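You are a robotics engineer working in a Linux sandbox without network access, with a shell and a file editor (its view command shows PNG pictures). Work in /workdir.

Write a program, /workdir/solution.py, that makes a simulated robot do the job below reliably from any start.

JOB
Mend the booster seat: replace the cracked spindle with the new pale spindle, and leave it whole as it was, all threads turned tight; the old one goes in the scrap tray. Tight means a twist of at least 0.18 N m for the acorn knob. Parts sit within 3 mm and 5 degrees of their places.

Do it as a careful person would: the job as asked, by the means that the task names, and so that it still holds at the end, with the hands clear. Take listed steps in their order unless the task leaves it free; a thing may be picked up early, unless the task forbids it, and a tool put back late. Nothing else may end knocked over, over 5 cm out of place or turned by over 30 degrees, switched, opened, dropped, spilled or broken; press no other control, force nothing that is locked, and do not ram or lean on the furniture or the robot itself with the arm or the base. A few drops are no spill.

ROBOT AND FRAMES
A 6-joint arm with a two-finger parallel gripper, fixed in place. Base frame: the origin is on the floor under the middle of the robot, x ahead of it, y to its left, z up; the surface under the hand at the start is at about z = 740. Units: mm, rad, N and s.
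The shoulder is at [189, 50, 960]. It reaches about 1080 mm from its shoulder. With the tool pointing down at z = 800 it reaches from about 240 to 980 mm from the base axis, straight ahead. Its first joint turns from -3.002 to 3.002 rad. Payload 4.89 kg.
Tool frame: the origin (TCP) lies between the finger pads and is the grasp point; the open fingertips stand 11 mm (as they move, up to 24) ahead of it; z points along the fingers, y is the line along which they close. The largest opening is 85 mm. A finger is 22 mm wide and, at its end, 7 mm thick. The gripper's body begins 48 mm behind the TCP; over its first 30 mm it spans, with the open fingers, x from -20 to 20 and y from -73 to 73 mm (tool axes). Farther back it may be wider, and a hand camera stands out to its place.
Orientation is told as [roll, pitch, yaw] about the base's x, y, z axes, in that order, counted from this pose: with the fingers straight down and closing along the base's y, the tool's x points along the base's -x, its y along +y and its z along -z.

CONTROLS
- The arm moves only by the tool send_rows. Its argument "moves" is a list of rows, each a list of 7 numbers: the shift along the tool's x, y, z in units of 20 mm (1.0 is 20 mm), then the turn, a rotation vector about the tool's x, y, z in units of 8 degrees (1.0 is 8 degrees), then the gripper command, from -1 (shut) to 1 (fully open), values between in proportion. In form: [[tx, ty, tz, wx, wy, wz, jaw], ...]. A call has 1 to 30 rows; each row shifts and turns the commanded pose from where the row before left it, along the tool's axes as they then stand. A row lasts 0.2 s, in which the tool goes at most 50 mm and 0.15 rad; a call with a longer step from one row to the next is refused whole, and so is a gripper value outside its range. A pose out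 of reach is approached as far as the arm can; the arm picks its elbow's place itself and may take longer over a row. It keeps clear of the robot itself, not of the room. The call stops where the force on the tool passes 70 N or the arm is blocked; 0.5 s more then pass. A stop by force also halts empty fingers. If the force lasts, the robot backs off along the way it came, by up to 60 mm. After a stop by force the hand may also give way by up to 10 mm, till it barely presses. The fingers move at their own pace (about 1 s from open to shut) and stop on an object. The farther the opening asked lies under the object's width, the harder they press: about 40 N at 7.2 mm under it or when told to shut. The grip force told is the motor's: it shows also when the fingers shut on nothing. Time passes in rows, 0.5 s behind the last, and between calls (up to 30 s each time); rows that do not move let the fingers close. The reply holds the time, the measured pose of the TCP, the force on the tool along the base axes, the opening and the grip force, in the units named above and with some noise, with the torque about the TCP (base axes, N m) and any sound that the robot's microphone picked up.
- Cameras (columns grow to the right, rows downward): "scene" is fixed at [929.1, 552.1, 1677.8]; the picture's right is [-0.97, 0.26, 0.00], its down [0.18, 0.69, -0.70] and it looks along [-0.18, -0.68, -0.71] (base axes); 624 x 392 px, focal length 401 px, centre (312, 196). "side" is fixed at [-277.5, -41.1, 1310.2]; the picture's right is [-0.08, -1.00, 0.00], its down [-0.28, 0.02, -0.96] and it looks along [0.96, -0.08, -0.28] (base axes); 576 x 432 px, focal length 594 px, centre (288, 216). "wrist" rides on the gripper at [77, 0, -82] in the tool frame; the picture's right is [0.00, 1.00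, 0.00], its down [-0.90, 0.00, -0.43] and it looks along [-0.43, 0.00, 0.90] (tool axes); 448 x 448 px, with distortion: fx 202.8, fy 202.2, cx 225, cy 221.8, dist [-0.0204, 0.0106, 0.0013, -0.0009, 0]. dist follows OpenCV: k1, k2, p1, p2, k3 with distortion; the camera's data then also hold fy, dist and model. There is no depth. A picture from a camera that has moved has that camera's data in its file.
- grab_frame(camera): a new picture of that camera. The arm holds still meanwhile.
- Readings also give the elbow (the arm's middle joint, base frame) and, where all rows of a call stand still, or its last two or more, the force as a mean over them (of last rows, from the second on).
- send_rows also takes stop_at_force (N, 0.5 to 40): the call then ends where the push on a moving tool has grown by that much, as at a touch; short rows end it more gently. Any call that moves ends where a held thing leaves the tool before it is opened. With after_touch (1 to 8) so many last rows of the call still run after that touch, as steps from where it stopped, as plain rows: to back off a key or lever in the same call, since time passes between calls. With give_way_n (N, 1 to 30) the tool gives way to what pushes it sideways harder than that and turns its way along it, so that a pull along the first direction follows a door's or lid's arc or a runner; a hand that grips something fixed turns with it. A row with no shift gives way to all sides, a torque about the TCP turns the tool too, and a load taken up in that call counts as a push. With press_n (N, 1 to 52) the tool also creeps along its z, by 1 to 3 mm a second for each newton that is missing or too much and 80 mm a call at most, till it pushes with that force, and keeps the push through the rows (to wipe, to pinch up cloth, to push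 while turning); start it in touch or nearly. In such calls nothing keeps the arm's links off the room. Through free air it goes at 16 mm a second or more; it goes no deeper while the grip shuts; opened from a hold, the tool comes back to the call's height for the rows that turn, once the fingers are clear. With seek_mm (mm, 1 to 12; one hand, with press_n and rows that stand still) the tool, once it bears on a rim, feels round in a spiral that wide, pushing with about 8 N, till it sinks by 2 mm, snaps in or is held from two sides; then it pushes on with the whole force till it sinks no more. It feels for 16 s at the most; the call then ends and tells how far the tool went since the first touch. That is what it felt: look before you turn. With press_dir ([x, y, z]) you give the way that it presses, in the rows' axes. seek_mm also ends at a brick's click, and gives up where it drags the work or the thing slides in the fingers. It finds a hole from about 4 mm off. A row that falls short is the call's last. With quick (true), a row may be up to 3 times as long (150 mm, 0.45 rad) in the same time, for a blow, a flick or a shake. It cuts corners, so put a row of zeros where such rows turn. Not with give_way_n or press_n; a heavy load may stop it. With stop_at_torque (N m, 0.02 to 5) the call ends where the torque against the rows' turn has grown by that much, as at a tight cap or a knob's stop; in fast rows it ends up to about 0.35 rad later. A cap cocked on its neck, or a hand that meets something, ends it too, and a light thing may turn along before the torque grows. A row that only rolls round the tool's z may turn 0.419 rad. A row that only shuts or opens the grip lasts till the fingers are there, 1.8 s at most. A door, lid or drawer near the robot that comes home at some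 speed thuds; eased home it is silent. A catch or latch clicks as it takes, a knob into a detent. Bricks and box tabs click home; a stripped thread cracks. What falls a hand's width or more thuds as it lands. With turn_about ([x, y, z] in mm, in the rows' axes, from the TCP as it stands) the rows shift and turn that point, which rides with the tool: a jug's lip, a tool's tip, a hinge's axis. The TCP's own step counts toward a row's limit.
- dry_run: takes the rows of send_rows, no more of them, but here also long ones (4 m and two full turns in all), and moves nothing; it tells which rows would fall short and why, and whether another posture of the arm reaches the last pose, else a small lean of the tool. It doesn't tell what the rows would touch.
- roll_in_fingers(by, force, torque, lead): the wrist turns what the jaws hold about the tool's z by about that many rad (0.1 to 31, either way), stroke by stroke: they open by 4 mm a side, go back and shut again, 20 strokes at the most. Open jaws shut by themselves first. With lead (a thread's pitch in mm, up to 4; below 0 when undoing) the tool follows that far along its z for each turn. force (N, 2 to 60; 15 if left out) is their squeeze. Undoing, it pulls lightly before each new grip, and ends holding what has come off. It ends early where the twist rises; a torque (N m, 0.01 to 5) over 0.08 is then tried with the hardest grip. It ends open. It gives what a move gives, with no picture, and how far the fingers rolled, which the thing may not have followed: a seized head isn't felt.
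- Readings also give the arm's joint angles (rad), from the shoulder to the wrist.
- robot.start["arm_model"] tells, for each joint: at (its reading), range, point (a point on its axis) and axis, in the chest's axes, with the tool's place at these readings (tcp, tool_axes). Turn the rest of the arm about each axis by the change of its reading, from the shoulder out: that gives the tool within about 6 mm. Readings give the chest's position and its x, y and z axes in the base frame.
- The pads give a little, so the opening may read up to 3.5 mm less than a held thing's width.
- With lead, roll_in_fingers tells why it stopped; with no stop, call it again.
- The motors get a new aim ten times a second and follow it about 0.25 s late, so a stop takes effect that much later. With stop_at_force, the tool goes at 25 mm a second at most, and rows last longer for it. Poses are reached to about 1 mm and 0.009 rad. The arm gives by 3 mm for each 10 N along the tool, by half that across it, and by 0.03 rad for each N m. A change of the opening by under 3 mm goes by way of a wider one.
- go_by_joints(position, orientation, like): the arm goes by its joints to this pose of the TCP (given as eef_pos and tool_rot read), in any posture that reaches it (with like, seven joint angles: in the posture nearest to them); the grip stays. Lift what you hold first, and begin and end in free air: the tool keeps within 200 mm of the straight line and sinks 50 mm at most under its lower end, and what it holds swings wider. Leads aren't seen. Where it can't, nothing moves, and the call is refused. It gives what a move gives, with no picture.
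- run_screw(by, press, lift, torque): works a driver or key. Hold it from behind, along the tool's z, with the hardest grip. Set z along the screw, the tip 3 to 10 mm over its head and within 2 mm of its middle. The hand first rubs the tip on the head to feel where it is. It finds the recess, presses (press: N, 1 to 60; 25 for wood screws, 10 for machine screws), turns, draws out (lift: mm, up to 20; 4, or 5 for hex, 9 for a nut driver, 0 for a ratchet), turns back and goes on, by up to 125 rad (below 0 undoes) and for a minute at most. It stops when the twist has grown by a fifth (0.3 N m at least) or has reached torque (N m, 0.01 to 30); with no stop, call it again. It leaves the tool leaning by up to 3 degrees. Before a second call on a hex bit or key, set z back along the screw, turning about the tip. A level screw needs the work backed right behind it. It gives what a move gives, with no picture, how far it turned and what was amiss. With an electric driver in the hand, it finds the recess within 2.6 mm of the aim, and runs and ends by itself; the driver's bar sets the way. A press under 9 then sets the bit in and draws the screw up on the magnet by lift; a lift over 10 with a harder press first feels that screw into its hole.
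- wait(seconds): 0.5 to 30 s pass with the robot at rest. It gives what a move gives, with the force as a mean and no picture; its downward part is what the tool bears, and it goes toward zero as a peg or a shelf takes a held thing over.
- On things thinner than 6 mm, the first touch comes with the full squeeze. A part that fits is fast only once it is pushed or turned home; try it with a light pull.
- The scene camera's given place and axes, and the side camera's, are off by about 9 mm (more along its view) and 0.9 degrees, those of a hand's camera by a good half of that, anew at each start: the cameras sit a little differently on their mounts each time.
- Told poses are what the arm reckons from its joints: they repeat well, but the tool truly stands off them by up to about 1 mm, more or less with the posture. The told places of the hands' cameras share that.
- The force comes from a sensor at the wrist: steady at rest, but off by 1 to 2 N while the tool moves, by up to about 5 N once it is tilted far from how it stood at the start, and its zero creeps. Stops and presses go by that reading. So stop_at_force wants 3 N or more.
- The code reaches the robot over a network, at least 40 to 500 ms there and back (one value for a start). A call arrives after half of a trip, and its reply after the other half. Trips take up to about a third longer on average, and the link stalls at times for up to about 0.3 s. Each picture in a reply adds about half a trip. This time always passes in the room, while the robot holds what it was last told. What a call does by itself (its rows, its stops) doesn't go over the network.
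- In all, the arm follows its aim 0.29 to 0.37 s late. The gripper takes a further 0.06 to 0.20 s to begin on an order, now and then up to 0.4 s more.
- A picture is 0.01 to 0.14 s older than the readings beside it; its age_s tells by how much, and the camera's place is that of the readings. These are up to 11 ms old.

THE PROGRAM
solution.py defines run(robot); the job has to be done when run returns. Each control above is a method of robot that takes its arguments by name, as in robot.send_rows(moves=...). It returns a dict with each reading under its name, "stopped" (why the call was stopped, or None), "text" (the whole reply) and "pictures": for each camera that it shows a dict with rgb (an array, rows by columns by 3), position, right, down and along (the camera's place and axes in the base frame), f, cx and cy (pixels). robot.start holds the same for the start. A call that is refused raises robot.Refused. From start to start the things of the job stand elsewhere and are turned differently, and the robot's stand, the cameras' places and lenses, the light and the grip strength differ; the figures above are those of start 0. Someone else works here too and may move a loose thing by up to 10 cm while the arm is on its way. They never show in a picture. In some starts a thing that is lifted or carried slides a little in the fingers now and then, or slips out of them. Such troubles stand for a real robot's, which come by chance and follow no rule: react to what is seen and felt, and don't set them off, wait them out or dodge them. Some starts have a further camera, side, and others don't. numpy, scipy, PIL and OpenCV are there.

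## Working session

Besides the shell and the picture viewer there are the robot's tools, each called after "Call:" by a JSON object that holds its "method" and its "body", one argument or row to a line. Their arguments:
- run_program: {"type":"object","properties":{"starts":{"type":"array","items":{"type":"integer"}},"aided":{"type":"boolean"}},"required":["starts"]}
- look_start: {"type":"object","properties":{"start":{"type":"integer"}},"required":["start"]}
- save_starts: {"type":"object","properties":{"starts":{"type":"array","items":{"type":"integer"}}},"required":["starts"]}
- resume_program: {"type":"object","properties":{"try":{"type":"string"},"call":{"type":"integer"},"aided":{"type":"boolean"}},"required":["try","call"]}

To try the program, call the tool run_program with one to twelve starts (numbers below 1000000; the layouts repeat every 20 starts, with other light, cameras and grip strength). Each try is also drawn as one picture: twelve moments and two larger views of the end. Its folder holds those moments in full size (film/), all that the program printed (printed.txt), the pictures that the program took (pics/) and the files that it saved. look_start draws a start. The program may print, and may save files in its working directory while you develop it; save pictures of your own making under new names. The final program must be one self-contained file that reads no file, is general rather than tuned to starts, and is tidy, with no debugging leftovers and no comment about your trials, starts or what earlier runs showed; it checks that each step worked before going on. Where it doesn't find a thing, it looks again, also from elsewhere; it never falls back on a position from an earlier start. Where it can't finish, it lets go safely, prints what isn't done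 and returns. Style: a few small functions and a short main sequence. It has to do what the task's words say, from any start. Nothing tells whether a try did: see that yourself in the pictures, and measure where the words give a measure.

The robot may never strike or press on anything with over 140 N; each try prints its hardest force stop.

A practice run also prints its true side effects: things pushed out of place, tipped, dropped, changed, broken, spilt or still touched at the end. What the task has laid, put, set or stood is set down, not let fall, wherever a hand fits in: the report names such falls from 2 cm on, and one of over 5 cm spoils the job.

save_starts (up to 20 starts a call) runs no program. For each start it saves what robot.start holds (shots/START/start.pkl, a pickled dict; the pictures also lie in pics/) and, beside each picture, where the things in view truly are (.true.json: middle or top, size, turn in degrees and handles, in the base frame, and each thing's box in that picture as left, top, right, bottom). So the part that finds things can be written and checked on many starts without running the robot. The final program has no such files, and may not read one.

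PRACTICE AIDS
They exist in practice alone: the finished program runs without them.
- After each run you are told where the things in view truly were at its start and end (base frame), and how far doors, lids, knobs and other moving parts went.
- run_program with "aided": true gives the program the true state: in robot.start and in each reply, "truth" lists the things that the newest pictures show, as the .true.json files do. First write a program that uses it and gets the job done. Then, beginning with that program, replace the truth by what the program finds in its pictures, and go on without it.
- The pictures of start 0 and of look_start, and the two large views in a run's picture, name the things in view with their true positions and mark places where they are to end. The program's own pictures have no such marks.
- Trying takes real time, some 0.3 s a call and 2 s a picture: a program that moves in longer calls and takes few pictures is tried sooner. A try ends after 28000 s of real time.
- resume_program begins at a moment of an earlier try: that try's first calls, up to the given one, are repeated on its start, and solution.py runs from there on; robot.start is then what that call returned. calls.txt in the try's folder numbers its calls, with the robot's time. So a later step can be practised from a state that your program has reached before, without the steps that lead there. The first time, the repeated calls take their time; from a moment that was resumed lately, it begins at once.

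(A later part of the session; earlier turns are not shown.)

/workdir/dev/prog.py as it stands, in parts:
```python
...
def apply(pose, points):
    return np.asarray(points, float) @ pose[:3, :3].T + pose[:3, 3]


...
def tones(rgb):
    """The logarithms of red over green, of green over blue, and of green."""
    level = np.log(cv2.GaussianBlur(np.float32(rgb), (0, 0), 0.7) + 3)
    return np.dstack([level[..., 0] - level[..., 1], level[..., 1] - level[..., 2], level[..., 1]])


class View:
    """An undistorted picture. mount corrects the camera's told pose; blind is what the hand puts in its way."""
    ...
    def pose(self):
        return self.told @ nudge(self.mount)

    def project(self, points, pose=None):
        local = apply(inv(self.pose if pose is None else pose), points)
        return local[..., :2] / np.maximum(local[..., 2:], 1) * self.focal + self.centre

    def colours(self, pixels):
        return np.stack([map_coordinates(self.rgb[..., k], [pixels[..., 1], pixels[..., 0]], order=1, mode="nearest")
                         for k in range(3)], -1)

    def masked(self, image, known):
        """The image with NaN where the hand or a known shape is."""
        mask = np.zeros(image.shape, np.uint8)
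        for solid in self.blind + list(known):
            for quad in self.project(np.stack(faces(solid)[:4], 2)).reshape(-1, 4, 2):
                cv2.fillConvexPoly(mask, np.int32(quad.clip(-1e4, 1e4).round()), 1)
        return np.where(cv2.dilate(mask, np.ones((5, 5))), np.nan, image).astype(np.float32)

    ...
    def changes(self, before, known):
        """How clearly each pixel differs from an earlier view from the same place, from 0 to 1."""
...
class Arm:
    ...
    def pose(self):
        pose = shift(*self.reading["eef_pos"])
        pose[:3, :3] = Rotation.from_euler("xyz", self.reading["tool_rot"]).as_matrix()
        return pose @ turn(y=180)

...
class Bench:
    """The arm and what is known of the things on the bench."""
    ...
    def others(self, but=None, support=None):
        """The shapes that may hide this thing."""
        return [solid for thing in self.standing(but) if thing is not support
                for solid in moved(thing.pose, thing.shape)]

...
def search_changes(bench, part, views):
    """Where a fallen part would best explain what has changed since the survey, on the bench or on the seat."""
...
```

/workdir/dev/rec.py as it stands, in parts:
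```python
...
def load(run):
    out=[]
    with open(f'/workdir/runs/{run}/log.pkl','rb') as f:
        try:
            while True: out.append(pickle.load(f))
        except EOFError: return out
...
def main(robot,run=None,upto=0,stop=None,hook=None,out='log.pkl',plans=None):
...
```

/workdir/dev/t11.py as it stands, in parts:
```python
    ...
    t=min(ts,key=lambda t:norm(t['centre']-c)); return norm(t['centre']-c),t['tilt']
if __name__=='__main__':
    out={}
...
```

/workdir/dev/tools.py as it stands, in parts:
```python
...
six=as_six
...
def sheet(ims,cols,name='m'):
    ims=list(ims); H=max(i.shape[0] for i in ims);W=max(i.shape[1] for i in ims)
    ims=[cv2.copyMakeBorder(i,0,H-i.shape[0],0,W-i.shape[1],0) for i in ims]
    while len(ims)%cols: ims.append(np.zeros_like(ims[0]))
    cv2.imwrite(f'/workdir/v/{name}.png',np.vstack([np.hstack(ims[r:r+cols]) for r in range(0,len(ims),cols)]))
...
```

View /workdir/v/m.png

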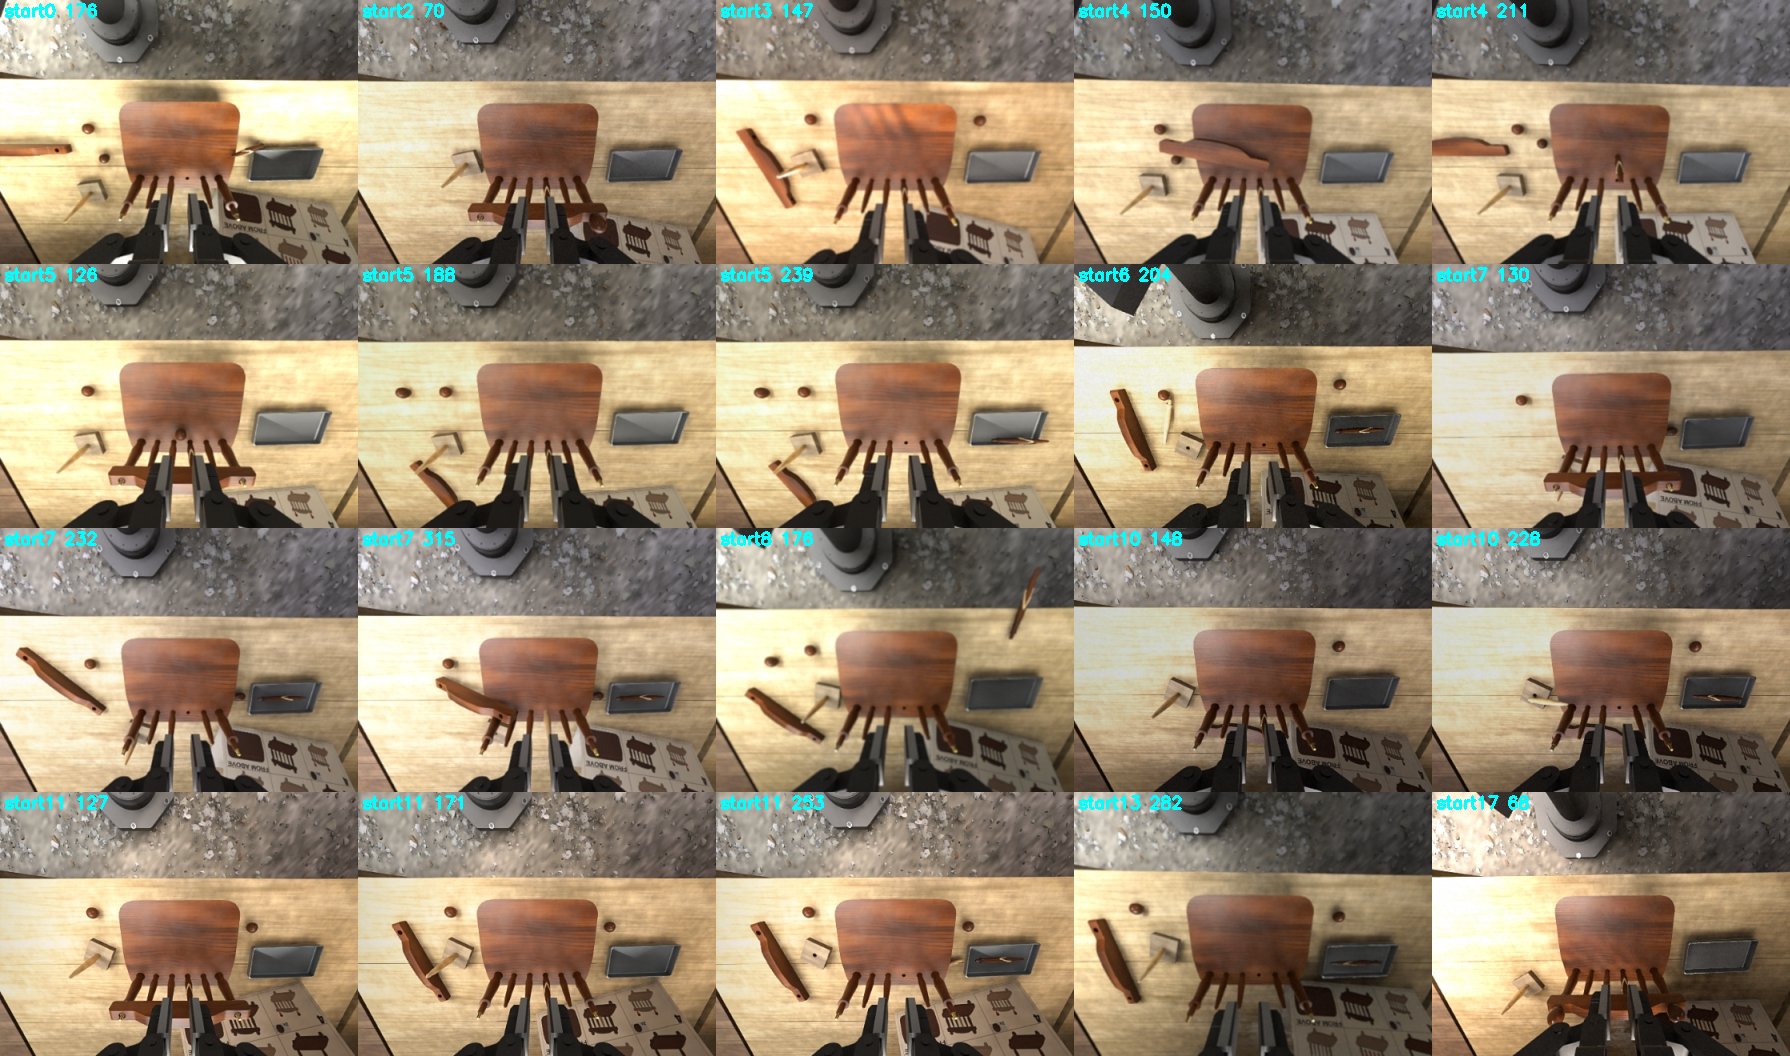

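```bash
cd /workdir/dev; cat > h2.py <<'E'
# h2.py run... : replay and keep, for each search for a fallen part, the bench's state and the views -> data/RUN.fall
import rec,prog,io,contextlib,sys,copy
from tools import *
B=[]; init=prog.Bench.__init__
def keep(s,r): init(s,r); B.append(s)
prog.Bench.__init__=keep
def pack(v,memo):
    w=copy.copy(v); w.rgb=memo.setdefault(id(v.rgb),(v.rgb,np.uint8(v.rgb.round())))[1]; w.mount=v.mount.copy(); w.blind=list(v.blind); return w
for run in sys.argv[1:]:
    out=[]; memo={}; L=rec.load(run); seen=set()
    falls=[i for i,(n,k,r) in enumerate(L) if n=='send_rows' and r['width']<1 and L[i-1][2].get('width',0)>5]
    def hook(r,tag,thing,share,pose,views):
        if tag not in('changed','fallen'): return
        b=B[-1]; key=max([f for f in falls if f<r.n],default=0)
        if tag=='fallen' and out and out[-1]['n']>r.n-12 and len(out[-1]['views'])==len(b.references): out[-1]['views']=[pack(v,memo) for v in views]
        if tag=='changed' and key not in seen:
            seen.add(key)
            truth={}
            for j in range(key,r.n+1):
                for t in (L[j][2].get('truth') or []) if L[j][2].get('pictures') else []: truth[t['name'],tuple(np.round(np.array(t.get('centre',t.get('top')))/15))]=t
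            out.append(dict(n=r.n,run=run,name=thing.name,views=[pack(v,memo) for v in views],refs=[pack(v,memo) for v in b.references],first=b.first_places,truth=list(truth.values()),
               things=[(t.name,t.offset,'arm' if t.holder is b.arm else t.holder and t.holder.name,t.lost,t.fallen) for t in b.things]))
        if tag=='fallen' and key==falls[-1]: raise rec.End
    with contextlib.redirect_stdout(io.StringIO()) as o: rec.main(None,run,len(L)-1,None,hook,None)
    print(run,len(out),'MISMATCH' in o.getvalue(),flush=True); pickle.dump(out,open(f'data/{run}.fall','wb'))
E
(python3 h2.py 025_start{6,0,2,3,4,5} & python3 h2.py 025_start{7,8,10,11,13,17}; wait)
```

```text
025_start6 1 False
025_start0 1 False
025_start7 3 False
025_start2 1 False
025_start8 1 False
025_start3 1 False
025_start10 2 False
025_start4 2 False
025_start11 3 False
025_start5 3 False
025_start13 2 False
025_start17 1 False
```

```bash
cd /workdir/dev; cat > fl.py <<'E'
from tools import *
import prog,copy
class R: start={'eef_pos':[0,0,0],'tool_rot':[0,0,0],'width':85}
def cases(pat='*'): return [c for f in sorted(glob.glob(f'/workdir/dev/data/{pat}.fall')) for c in pickle.load(open(f,'rb'))]
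def unpack(vs):
    vs=[copy.copy(v) for v in vs]
    for v in vs: v.rgb=np.float32(v.rgb); v.mount=v.mount.copy()
    return vs
def bench_of(c):
    b=Bench(R())
    for t,(n,off,h,lost,fallen) in zip(b.things,c['things']):
        t.name,t.offset,t.holder,t.lost,t.fallen=n,off,{None:None,'seat':b.seat,'arm':b.arm}[h],lost,fallen
        if n.startswith('cracked'): b.cracked=t; t.keeper=b.tray; b.new.home=t.home
    b.references=unpack(c['refs']); b.first_places=c['first']
    return b,[t for t in b.things if t.name==c['name']][0],unpack(c['views'])
CEN={'knob':('acorn',17.5),'rail':('comb rail',25),'new':('pale spindle',75.5),'cracked':('cracked',75.5)}
def err(c,pose):
    name,h=[v for k,v in CEN.items() if k in c['name']][0]; p=apply(pose,[0,0,h])
    ts=[t for t in c['truth'] if name in t['name']]
    if not ts: return 999,-1,0
    t=min(ts,key=lambda t:norm(t['centre']-p)); return norm(t['centre']-p),t['tilt'],np.degrees(np.arccos(pose[2,2]))
def heat(v,im,s=1):
    base=cv2.cvtColor(np.uint8(v.rgb),cv2.COLOR_RGB2BGR).astype(np.float32)*.55
    base[np.isnan(im)]=base[np.isnan(im)]*.5+[70,0,0]
    base[...,1]+=np.nan_to_num(im)*160
    return cv2.resize(base.clip(0,255).astype(np.uint8),None,fx=s,fy=s)
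E
python3 - <<'E'
from fl import *
c=cases('025_start6')[0]; b,p,vs=bench_of(c)
known=b.others(p,p.keeper)+b.first_places
ims=[heat(v,v.changes(r,known)) for v,r in zip(vs,b.references)]
known=b.others(p,b.seat)+b.first_places
ims+=[heat(v,v.changes(r,known)) for v,r in list(zip(vs,b.references))[3:7]]
sheet(ims,4)
for v,r in zip(vs,b.references): print(six(inv(v.tool)@r.tool))
E
```

```text
[ 0.56 -0.42 -0.7   0.29 -0.11 -0.12]
[-1.06 -0.64 -0.3  -0.06  0.11 -0.11]
[-1.98  0.97 -1.91 -0.11 -0.17  0.4 ]
[-0.5  -0.03  0.4   0.23 -0.11 -0.23]
[ 0.15 -0.56 -0.    0.06  0.11  0.11]
[ 0.4   0.08  0.45 -0.1   0.18  0.42]
[-0.5  -0.21 -0.5  -0.    0.17 -0.11]
[-0.18 -0.13 -0.6   0.17  0.11 -0.23]
```

View /workdir/v/m.png

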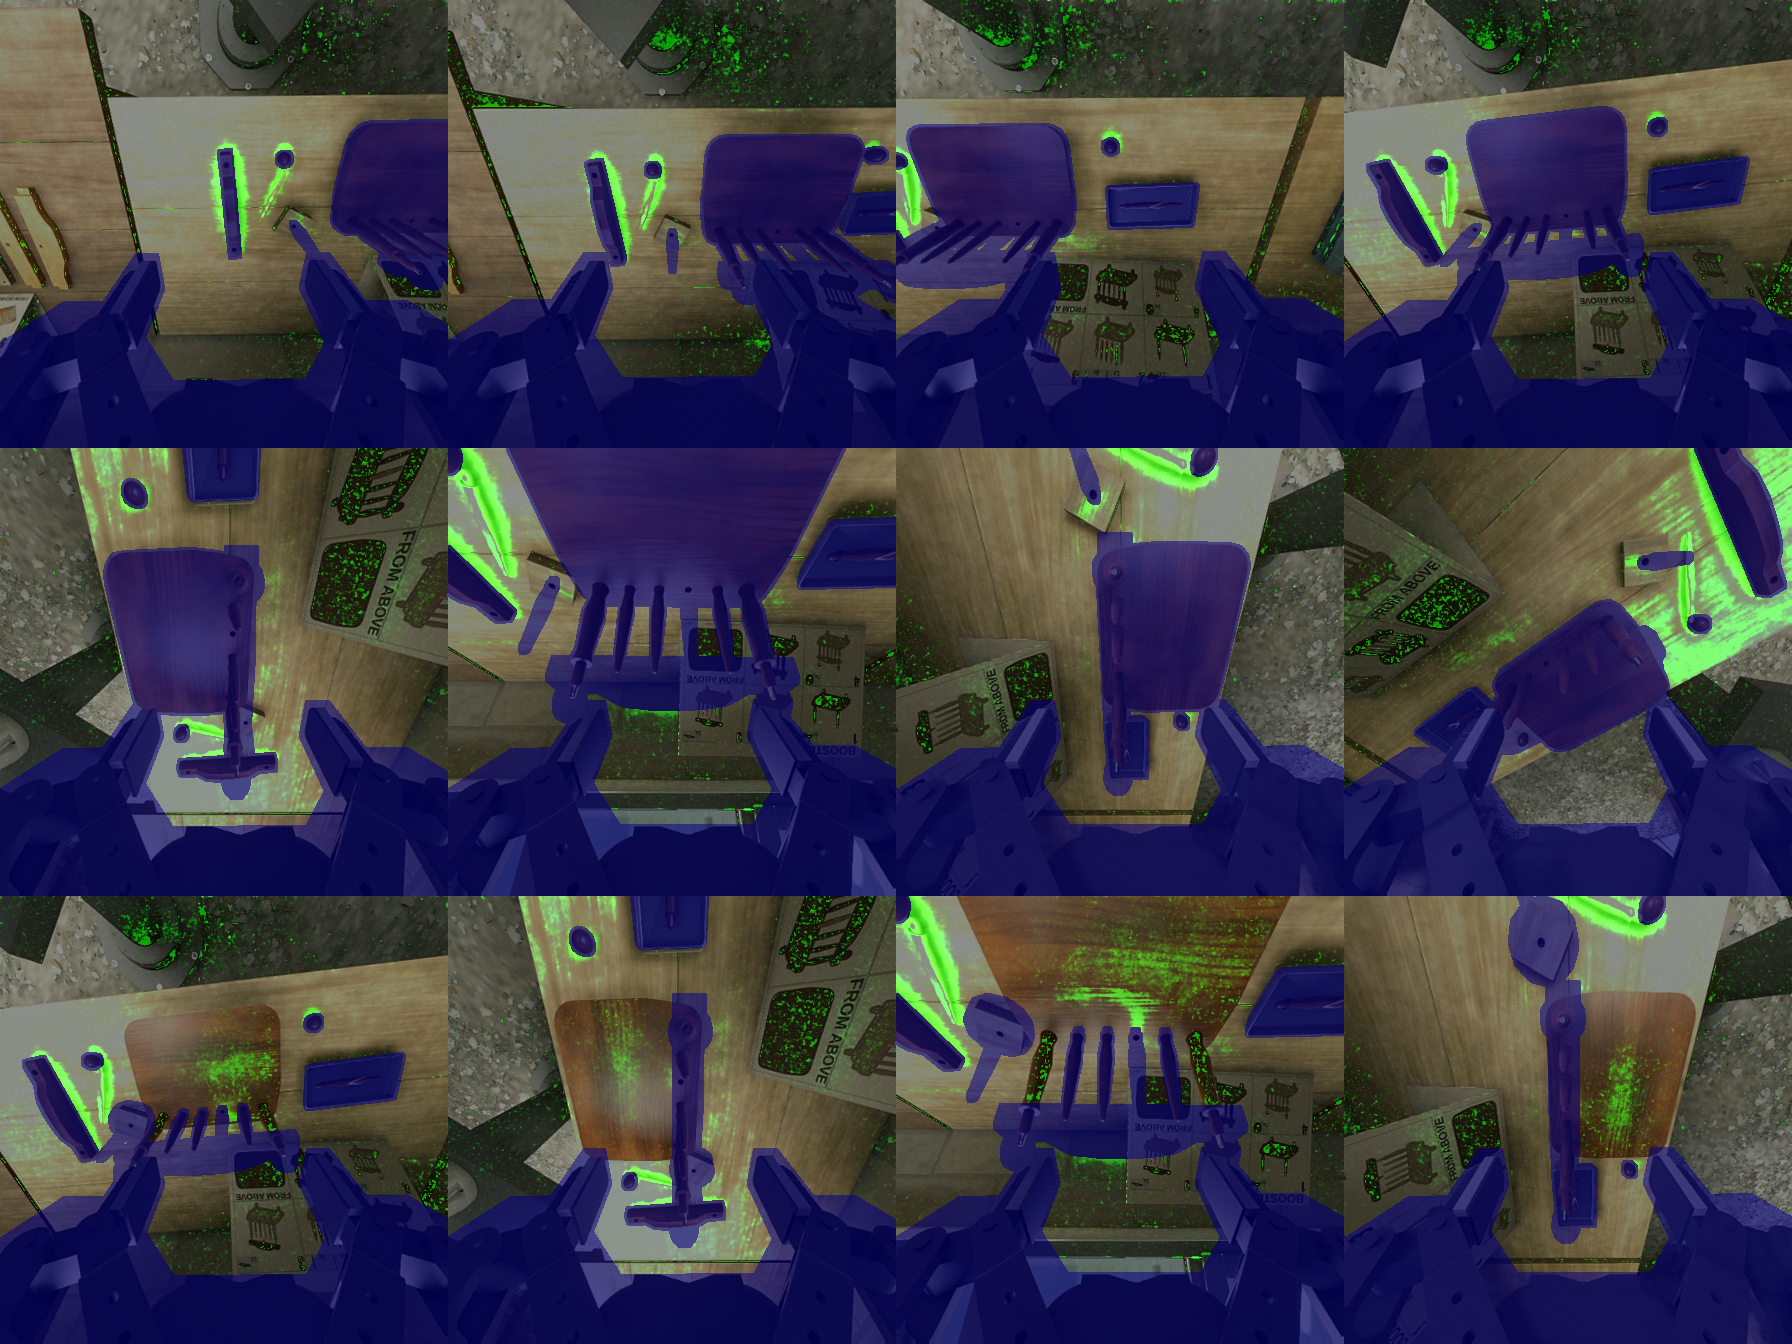

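```bash
cd /workdir/dev; cat > t12.py <<'E'
from fl import *
def steep(rgb):
    level=np.log(cv2.GaussianBlur(np.float32(rgb),(0,0),1)+30)
    return np.sqrt(sum((np.gradient(level,axis=k)**2).sum(2) for k in (0,1)))
def changes(self,before,known,t=.04,k=1.2,dil=3):
    rays = (np.dstack(np.meshgrid(*map(np.arange, self.size))) - self.centre) / self.focal
    far = apply(self.pose, 400 * np.dstack([rays, np.ones(rays.shape[:2])]))
    old=steep(before.colours(before.project(far))); new=steep(self.rgb)
    fresh=new-k*cv2.dilate(old,None)
    return self.masked(cv2.dilate((fresh/t-.4).clip(0,1),np.ones((dil,dil))),known)
if __name__=='__main__':
    ims=[]
    for pat,i,idx in (('025_start6',0,(1,3,5,7)),('025_start4',0,(1,3,5,7)),('025_start13',1,(1,3,5,7))):
        c=cases(pat)[i]; b,p,vs=bench_of(c)
        known=b.others(p,b.seat if '4' in pat[4:] else p.keeper)+b.first_places
        ims+=[heat(vs[j],changes(vs[j],b.references[j],known))[:360] for j in idx]
    sheet(ims,4)
E
python3 t12.py
```

```text
(no output)
```

View /workdir/v/m.png

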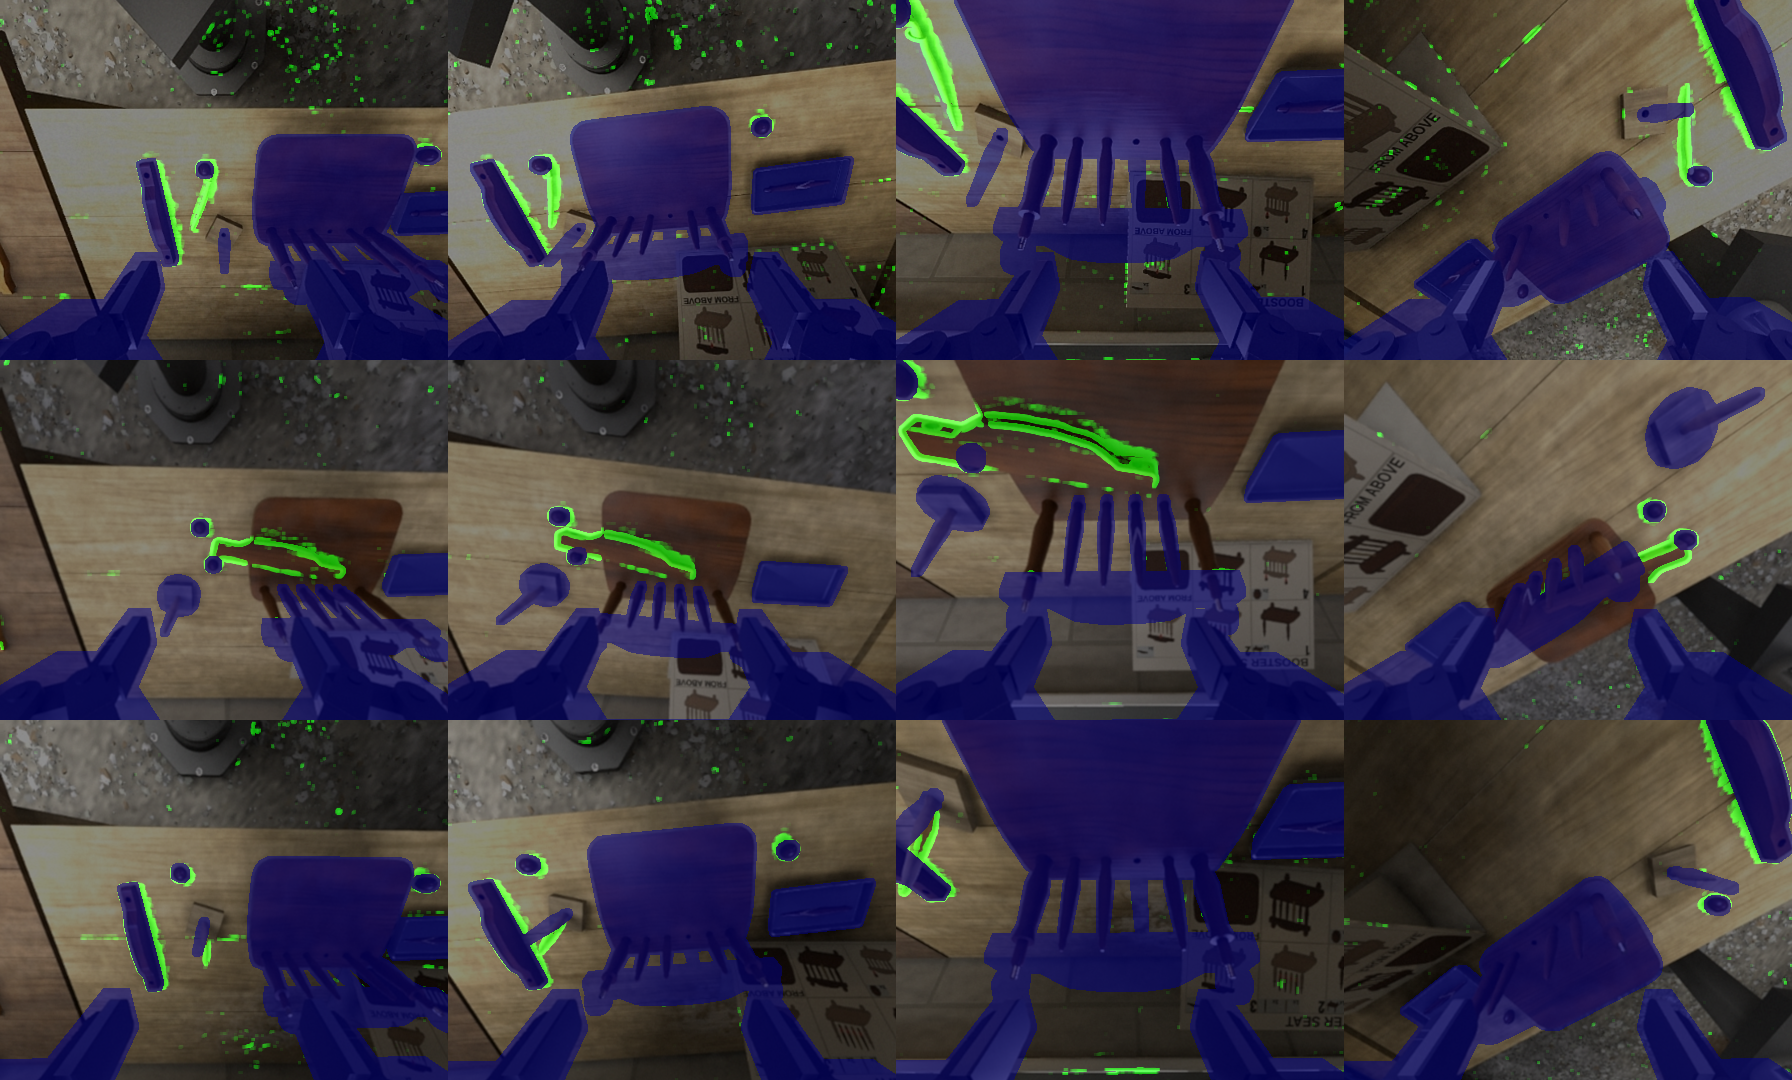

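```bash
cd /workdir/dev; cat > t13.py <<'E'
from fl import *
import functools
from multiprocessing import Pool
def sharp(rgb,s2):
    level=np.log(np.float32(rgb)+30); level=cv2.GaussianBlur(level,(0,0),.9)-cv2.GaussianBlur(level,(0,0),s2)
    return np.sqrt(sum((np.gradient(level,axis=k)**2).sum(2) for k in (0,1)))
def mk(t,k,dil,s2):
  def changes(self,before,known):
    rays = (np.dstack(np.meshgrid(*map(np.arange, self.size))) - self.centre) / self.focal
    far = apply(self.pose, 400 * np.dstack([rays, np.ones(rays.shape[:2])]))
    old=sharp(before.colours(before.project(far)),s2); new=sharp(self.rgb,s2)
    fresh=new-k*cv2.dilate(old,None)
    return self.masked(cv2.dilate((fresh/t-.4).clip(0,1),np.ones((dil,dil))),known)
  return changes
def one(a):
    i,par=a; c=C[i]; View.changes=mk(*par); b,p,vs=bench_of(c); b.first_places=[]; t0=time.time()
    f=search_changes(b,p,vs[:len(b.references)]); es=[err(c,q)[0] for s,q in f]
    tr=[(s,k) for k,((s,q),e) in enumerate(zip(f,es)) if e<25][:1]; fa=[s for (s,q),e in zip(f,es) if e>70][:1]
    return '%s %d %-7s tilt %3d top %.2f err %3.0f | true %s false %s %.0fs'%(c['run'][4:],c['n'],c['name'][:7],err(c,f[0][1])[1],f[0][0],es[0],'%.2f #%d'%tr[0] if tr else '-','%.2f'%fa[0] if fa else '-',time.time()-t0)
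C=cases()
if __name__=='__main__':
    cv2.setNumThreads(1)
    with Pool(2) as P:
        for par in eval(sys.argv[1]):
            print(par); print('\n'.join(P.map(one,[(i,par) for i in range(len(C))],1)),flush=True)
E
OMP_NUM_THREADS=1 OPENBLAS_NUM_THREADS=1 python3 t13.py "[(.025,1.2,3,2.5)]"
```

```text
(0.025, 1.2, 3, 2.5)
start0 198 cracked tilt  53 top 0.53 err 343 | true 0.45 #5 false 0.53 3s
start10 170 rail    tilt  90 top 0.50 err  56 | true 0.34 #25 false 0.49 4s
start10 250 new spi tilt  63 top 0.49 err 190 | true 0.41 #8 false 0.49 3s
start11 151 left kn tilt   0 top 0.56 err   9 | true 0.56 #0 false 0.29 1s
start11 193 rail    tilt   0 top 0.40 err  35 | true 0.38 #5 false 0.35 4s
start11 275 new spi tilt  93 top 0.55 err  35 | true 0.46 #14 false 0.51 3s
start13 188 cracked tilt  93 top 0.71 err 291 | true 0.57 #3 false 0.71 3s
start13 305 new spi tilt  11 top 0.66 err 155 | true 0.24 #219 false 0.66 3s
start17 92 right k tilt   0 top 0.39 err 237 | true - false 0.39 1s
start2 94 right k tilt   0 top 0.30 err 238 | true - false 0.30 1s
start3 169 rail    tilt  90 top 0.45 err  25 | true 0.44 #1 false 0.35 4s
start4 172 rail    tilt  90 top 0.42 err  64 | true 0.36 #9 false 0.41 4s
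start4 234 cracked tilt   0 top 0.58 err 379 | true 0.45 #2 false 0.58 3s
start5 150 left kn tilt   0 top 0.71 err   4 | true 0.71 #0 false - 1s
start5 210 rail    tilt  90 top 0.42 err  33 | true 0.39 #2 false 0.32 4s
start5 262 cracked tilt  80 top 0.57 err 408 | true 0.56 #1 false 0.57 3s
start6 226 new spi tilt  93 top 0.61 err  86 | true 0.53 #5 false 0.61 3s
start7 154 left kn tilt  90 top 0.67 err   9 | true 0.67 #0 false 0.32 1s
start7 255 new spi tilt   0 top 0.52 err 303 | true - false 0.52 3s
start7 337 rail    tilt  28 top 0.36 err  58 | true 0.18 #388 false 0.35 4s
start8 199 cracked tilt  93 top 0.62 err 198 | true 0.58 #1 false 0.62 3s/workdir/dev/fl.py:21: RuntimeWarning: invalid value encountered in arccos
  t=min(ts,key=lambda t:norm(t['centre']-p)); return norm(t['centre']-p),t['tilt'],np.degrees(np.arccos(pose[2,2]))
/workdir/dev/fl.py:21: RuntimeWarning: invalid value encountered in arccos
  t=min(ts,key=lambda t:norm(t['centre']-p)); return norm(t['centre']-p),t['tilt'],np.degrees(np.arccos(pose[2,2]))
```

```bash
cd /workdir/dev; cat > t14.py <<'E'
from t13 import *
View.changes=mk(.025,1.2,3,2.5); ims=[]
for run,n in (('025_start13',305),('025_start8',199),('025_start6',226)):
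    c=[c for c in C if c['run']==run and c['n']==n][0]; b,p,vs=bench_of(c); b.first_places=[]
    f=search_changes(b,p,vs[:8]); P=f[0][1]; print(six(inv(b.seat.pose)@P),np.degrees(np.arccos(P[2,2])))
    known=b.others(p,p.keeper)
    for j in (0,1,3,5,7):
        im=heat(vs[j],vs[j].changes(b.references[j],known))
        for q in vs[j].project(apply(P,[(0,0,z) for z in range(0,151,15)])): cv2.circle(im,tuple(np.int32(q.clip(-99,999))),1,(0,0,255),-1)
        ims.append(im[:330,:360])
sheet(ims,5)
E
python3 t14.py 2>/dev/null
```

```text
[ 350.39  107.06    2.95   -1.99   81.97 -157.46] 55.000000000000014
[-523.68 -320.25    2.01  -31.16   19.72  -62.56] 35.000000000000014
[ 353.95 -134.19   53.88 -109.75   -8.53    5.97] 110.0
```

View /workdir/v/m.png

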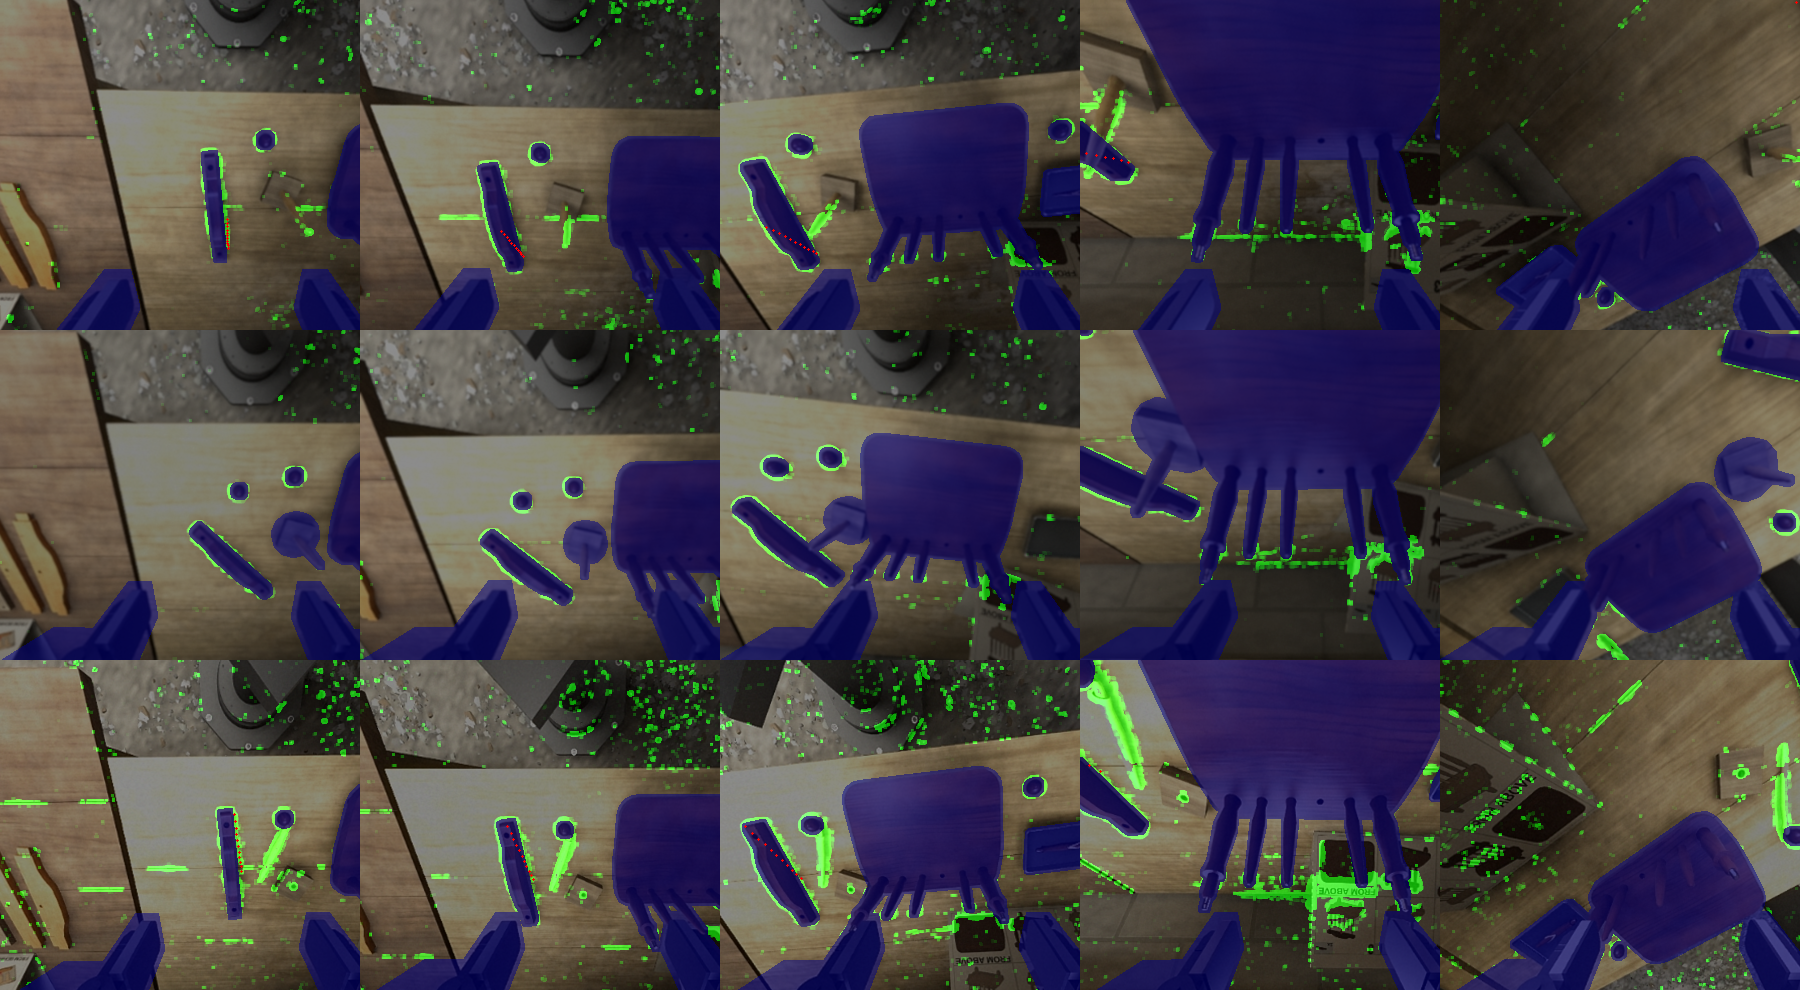

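```bash
cd /workdir/dev; cat > t13.py <<'E'
from fl import *
import warnings; warnings.simplefilter('ignore')
from multiprocessing import Pool
def sharp(rgb,s2):
    level=np.log(np.float32(rgb)+30); level=cv2.GaussianBlur(level,(0,0),.9)-(cv2.GaussianBlur(level,(0,0),s2) if s2 else 0)
    return np.sqrt(sum((np.gradient(level,axis=k)**2).sum(2) for k in (0,1)))
def setup(t,k,dil,s2,prior,grow):
  def changes(self,before,known):
    rays = (np.dstack(np.meshgrid(*map(np.arange, self.size))) - self.centre) / self.focal
    far = apply(self.pose, 400 * np.dstack([rays, np.ones(rays.shape[:2])]))
    old=sharp(before.colours(before.project(far)),s2); new=sharp(self.rgb,s2)
    fresh=new-k*cv2.dilate(old,None)
    im=self.masked(cv2.dilate((fresh/t-.4).clip(0,1),np.ones((dil,dil))),known)
    return im+0*cv2.blur(im,(grow,grow)) if 0 else np.where(cv2.dilate(np.uint8(np.isnan(im)),np.ones((grow,grow))),np.nan,im).astype(np.float32)
  def plan_view(views, images, grid, height):
    points = np.dstack([grid, np.full(grid.shape[:2], height)])
    seen = np.array([cv2.remap(image, np.float32(view.project(points)), None, cv2.INTER_LINEAR, borderValue=np.nan) for view, image in zip(views, images)])
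    return np.nansum(seen,0)/(np.isfinite(seen).sum(0)+prior)
  View.changes=changes; prog.plan_view=plan_view
def one(a):
    i,par=a; c=C[i]; setup(*par); b,p,vs=bench_of(c); b.first_places=[]
    f=search_changes(b,p,vs[:len(b.references)]); es=[err(c,q)[0] for s,q in f]
    tr=[(s,k) for k,((s,q),e) in enumerate(zip(f,es)) if e<25][:1]; fa=[s for (s,q),e in zip(f,es) if e>70][:1]
    return '%3.0f %-8s %s'%(es[0],'%.2f#%d'%tr[0] if tr else '-','%.2f'%fa[0] if fa else ' -  ')
C=cases()
if __name__=='__main__':
    cv2.setNumThreads(1); pars=eval(sys.argv[1]); print(pars)
    with Pool(2) as P: out=[P.map(one,[(i,par) for i in range(len(C))],1) for par in pars]
    for i,c in enumerate(C): print('%-7s %d %-5s'%(c['run'][4:],c['n'],c['name'][:5]),' | '.join(o[i] for o in out))
E
OMP_NUM_THREADS=1 OPENBLAS_NUM_THREADS=1 python3 t13.py "[(.025,1.2,3,2.5,1.5,5),(.025,1.2,5,2.5,1.5,7),(.04,1.2,3,0,1.5,5),(.015,1.2,3,2.5,1.5,5),(.025,1.2,3,2.5,3,3)]"
```

```text
[(0.025, 1.2, 3, 2.5, 1.5, 5), (0.025, 1.2, 5, 2.5, 1.5, 7), (0.04, 1.2, 3, 0, 1.5, 5), (0.015, 1.2, 3, 2.5, 1.5, 5), (0.025, 1.2, 3, 2.5, 3, 3)]
start0  198 crack 249 0.35#5   0.37 | 250 0.31#25  0.38 |  17 0.36#0   0.34 | 249 0.32#18  0.36 |  38 0.29#2   0.25
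start10 170 rail   56 0.25#25  0.35 |  68 0.24#28  0.38 |  56 0.41#11  0.43 |  73 0.25#24  0.37 |  56 0.21#24  0.29
start10 250 new s 175 0.34#3   0.37 | 175 0.31#12  0.38 | 153 0.33#15  0.45 | 175 0.34#4   0.37 |  17 0.29#0   0.27
start11 151 left   13 0.42#0   0.15 |  16 0.38#0   0.21 |   7 0.45#0   0.14 |  13 0.40#0   0.18 |  13 0.36#0   0.12
start11 193 rail   35 0.29#5   0.28 |  36 0.28#5   0.25 |  12 0.31#0   0.28 |  35 0.29#2   0.26 |  35 0.23#3   0.22
start11 275 new s 352 0.18#173 0.31 | 408 -        0.34 | 462 0.18#183 0.42 | 399 0.17#240 0.33 | 352 0.14#170 0.27
start13 188 crack  50 0.47#1   0.33 |  50 0.40#3   0.35 |   6 0.45#0   0.44 |  50 0.42#2   0.34 |  50 0.40#1   0.24
start13 305 new s 227 0.19#57  0.30 | 227 0.23#43  0.37 | 148 0.24#33  0.45 | 227 0.20#87  0.34 | 227 0.15#60  0.21
start17 92 right 238 -        0.21 | 238 -        0.27 | 440 -        0.18 | 238 -        0.22 | 433 -        0.16
start2  94 right 648 -        0.20 | 648 -        0.25 | 653 -        0.17 | 648 -        0.22 | 648 -        0.16
start3  169 rail   25 0.33#1   0.24 |  26 0.39#2   0.23 |  21 0.37#0   0.33 |  26 0.39#2   0.24 |  25 0.26#1   0.21
start4  172 rail   75 0.30#8   0.35 |  75 0.30#22  0.38 |  60 0.26#13  0.30 |  75 0.30#13  0.37 |  75 0.26#8   0.30
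start4  234 crack   5 0.38#0   0.35 | 100 0.33#6   0.38 |   5 0.42#0   0.36 |  99 0.35#2   0.36 |   5 0.33#0   0.23
start5  150 left    5 0.58#0   0.18 |   8 0.55#0   0.27 |   5 0.56#0   0.17 |   5 0.57#0   0.21 |   5 0.50#0   0.10
start5  210 rail   33 0.29#3   0.24 |  32 0.24#9   0.23 |  21 0.31#0   0.23 |  33 0.27#6   0.24 |  33 0.23#3   0.20
start5  262 crack  54 0.36#7   0.35 | 404 0.31#14  0.35 |  54 0.37#5   0.33 |  62 0.34#10  0.35 |  54 0.27#9   0.30
start6  226 new s  55 0.44#2   0.34 |  55 0.39#2   0.35 |   6 0.47#0   0.45 |  55 0.34#12  0.38 |  56 0.37#1   0.25
start7  154 left    8 0.47#0   0.26 |   8 0.41#0   0.31 |   8 0.41#0   0.24 |  10 0.45#0   0.27 |   8 0.37#0   0.19
start7  255 new s 303 0.11#269 0.37 | 324 -        0.37 | 263 -        0.35 | 324 -        0.39 | 303 -        0.29
start7  337 rail   57 0.16#190 0.26 |  69 0.18#124 0.26 |  57 0.16#199 0.27 | 114 0.17#158 0.27 |  57 0.13#242 0.21
start8  199 crack   6 0.39#0   0.26 | 198 0.33#1   0.34 |   6 0.37#0   0.25 |   6 0.37#0   0.29 |   6 0.29#0   0.22
```

```bash
cd /workdir/dev; cat > t15.py <<'E'
from fl import *
import warnings; warnings.simplefilter('ignore')
from multiprocessing import Pool
def sharp(rgb):
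    level=cv2.GaussianBlur(np.log(np.float32(rgb)+30),(0,0),.9)
    return np.sqrt(sum((np.gradient(level,axis=k)**2).sum(2) for k in (0,1)))
def tone(rgb,off):
    level=np.log(cv2.GaussianBlur(np.float32(rgb),(0,0),.8)+off)
    return np.dstack([level[...,0]-level[...,1],level[...,1]-level[...,2],level[...,1]])
CUR={}
def setup(mode,prior,grow,ghost):
  def changes(self,before,known):
    rays = (np.dstack(np.meshgrid(*map(np.arange, self.size))) - self.centre) / self.focal
    far = apply(self.pose, 400 * np.dstack([rays, np.ones(rays.shape[:2])]))
    was=before.colours(before.project(far))
    edge=cv2.dilate(((sharp(self.rgb)-1.2*cv2.dilate(sharp(was),None))/.04-.4).clip(0,1),None)
    old,new=tone(was,20),tone(self.rgb,20); new-=np.median(new-old,(0,1))
    ex=np.maximum(new-cv2.dilate(old,None),cv2.erode(old,None)-new).clip(0)
    reg=expit((norm(ex*[2,2,.7],axis=2)-.11)/.03)
    near=cv2.dilate(edge,np.ones((11,11)))
    warm,yellow,_=cv2.split(tones(self.rgb)); col=(red if CUR['red'] else (lambda w,y,b:1-red(w,y,b)))(warm,yellow,self.rgb[...,1])
    im=self.masked(eval(mode),known)
    return np.where(cv2.dilate(np.uint8(np.isnan(im)),np.ones((grow,grow))),np.nan,im).astype(np.float32)
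  def plan_view(views, images, grid, height):
    points = np.dstack([grid, np.full(grid.shape[:2], height)])
    seen = np.array([cv2.remap(image, np.float32(view.project(points)), None, cv2.INTER_LINEAR, borderValue=np.nan) for view, image in zip(views, images)])
    return np.nansum(seen,0)/(np.isfinite(seen).sum(0)+prior)
  View.changes=changes; prog.plan_view=plan_view
def prep(i,par):
    c=C[i]; setup(*par); b,p,vs=bench_of(c); CUR['red']=p is not b.new
    if not par[3]: b.first_places=[]
    return c,b,p,vs
def one(a):
    c,b,p,vs=prep(*a)
    f=search_changes(b,p,vs[:len(b.references)]); es=[err(c,q)[0] for s,q in f]
    tr=[(s,k) for k,((s,q),e) in enumerate(zip(f,es)) if e<25][:1]; fa=[s for (s,q),e in zip(f,es) if e>70][:1]
    return '%3.0f %-8s %s'%(es[0],'%.2f#%d'%tr[0] if tr else '-','%.2f'%fa[0] if fa else ' -  ')
C=cases()
if __name__=='__main__':
    cv2.setNumThreads(1); pars=eval(sys.argv[1]); print(pars)
    with Pool(2) as P: out=[P.map(one,[(i,par) for i in range(len(C))],1) for par in pars]
    for i,c in enumerate(C): print('%-7s %d %-5s'%(c['run'][4:],c['n'],c['name'][:5]),' | '.join(o[i] for o in out))
E
OMP_NUM_THREADS=1 OPENBLAS_NUM_THREADS=1 python3 t15.py "[('reg',2,1,1),('reg*col',2,1,1),('(reg+edge)/2*col',2,1,0),('np.maximum(reg,edge)*col',2,3,0),('reg*near*col',2,1,0)]"
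```

```text
[('reg', 2, 1, 1), ('reg*col', 2, 1, 1), ('(reg+edge)/2*col', 2, 1, 0), ('np.maximum(reg,edge)*col', 2, 3, 0), ('reg*near*col', 2, 1, 0)]
start0  198 crack  35 0.38#1   0.21 |   6 0.38#0   0.20 |   6 0.31#0   0.22 |   6 0.37#0   0.31 |   6 0.38#0   0.27
start10 170 rail   11 0.35#0   0.25 |   5 0.61#0   0.32 |   9 0.47#0   0.23 |   5 0.61#0   0.32 |   2 0.62#0   0.30
start10 250 new s 161 0.35#11  0.40 | 161 0.32#16  0.40 | 130 0.33#15  0.41 | 161 0.27#51  0.42 | 161 0.36#8   0.40
start11 151 left    3 0.50#0   0.11 |   1 0.65#0   0.09 |   4 0.62#0   0.08 |   1 0.64#0   0.09 |   1 0.65#0   0.09
start11 193 rail   11 0.28#0   0.21 |  20 0.45#0   0.28 |  20 0.39#0   0.31 |  20 0.45#0   0.28 |  20 0.45#0   0.28
start11 275 new s 450 0.16#158 0.41 | 450 0.12#211 0.40 | 457 0.11#251 0.41 | 372 0.19#135 0.44 | 450 0.12#272 0.42
start13 188 crack  41 0.42#2   0.41 |  38 0.32#4   0.27 |  48 0.31#8   0.27 |  38 0.32#5   0.27 |  38 0.32#3   0.27
start13 305 new s 150 0.27#15  0.43 | 150 0.25#16  0.42 | 150 0.16#77  0.41 | 171 0.22#35  0.41 | 150 0.20#36  0.42
start17 92 right 248 -        0.13 | 155 -        0.07 | 352 -        0.07 | 344 -        0.10 | 341 -        0.08
start2  94 right 506 -        0.04 | 159 -        0.04 | 514 -        0.03 | 159 -        0.04 | 514 -        0.03
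start3  169 rail   25 0.25#0   0.21 |   2 0.55#0   0.26 |   2 0.45#0   0.21 |   2 0.55#0   0.26 |   2 0.53#0   0.24
start4  172 rail   11 0.41#0   0.28 |   7 0.41#0   0.32 |   7 0.30#0   0.20 |  10 0.38#0   0.31 |   7 0.38#0   0.28
start4  234 crack   3 0.49#0   0.35 |   3 0.41#0   0.29 |   5 0.34#0   0.29 |   2 0.31#0   0.29 |   2 0.40#0   0.29
start5  150 left    8 0.48#0    -   |   8 0.48#0   0.01 |   4 0.49#0   0.01 |   7 0.48#0   0.01 |   8 0.49#0    -  
start5  210 rail   31 0.22#2   0.21 |   1 0.45#0   0.21 |   9 0.39#0   0.19 |   1 0.43#0   0.20 |   1 0.43#0   0.20
start5  262 crack  48 0.37#2   0.28 |  43 0.38#5   0.33 |  43 0.36#2   0.23 |  43 0.39#4   0.34 |  43 0.40#6   0.33
start6  226 new s  60 0.38#7   0.39 |  64 0.35#11  0.39 |  87 0.36#7   0.41 | 116 0.33#14  0.45 |  77 0.36#10  0.41
start7  154 left   10 0.36#0   0.16 |   4 0.57#0   0.17 |   4 0.54#0   0.18 |   4 0.55#0   0.21 |   4 0.57#0   0.17
start7  255 new s 252 -        0.39 | 252 -        0.39 | 244 -        0.38 | 252 -        0.38 | 252 -        0.41
start7  337 rail   28 0.20#21  0.21 |  40 0.33#1   0.30 |  41 0.15#156 0.25 |  27 0.30#8   0.31 |  44 0.20#105 0.33
start8  199 crack  42 0.37#1   0.23 |  10 0.37#0   0.25 |  10 0.37#0   0.23 |  10 0.37#0   0.31 |  10 0.38#0   0.27
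```

```bash
cd /workdir/dev; cat > t16.py <<'E'
from t15 import *
ims=[]
for run,n in (('025_start10',250),('025_start11',275),('025_start13',305),('025_start6',226),('025_start7',255)):
    c=[c for c in C if c['run']==run and c['n']==n][0]; b,p,vs=bench_of(c)
    t=[t for t in c['truth'] if t['name']=='pale spindle'][-1]
    for j in (0,1,2,3,4,5,6,7):
        v=vs[j]; q=v.project(np.array(t['centre'])); h=100*203/norm(v.pose[:3,3]-t['centre']); s=110/h
        M=np.array([[s,0,110-s*q[0]],[0,s,110-s*q[1]]]); ims.append(cv2.warpAffine(np.uint8(v.rgb[:,:,::-1]),M,(220,220),flags=cv2.INTER_CUBIC))
sheet(ims,8)
E
python3 t16.py 2>/dev/null
```

```text
(no output)
```

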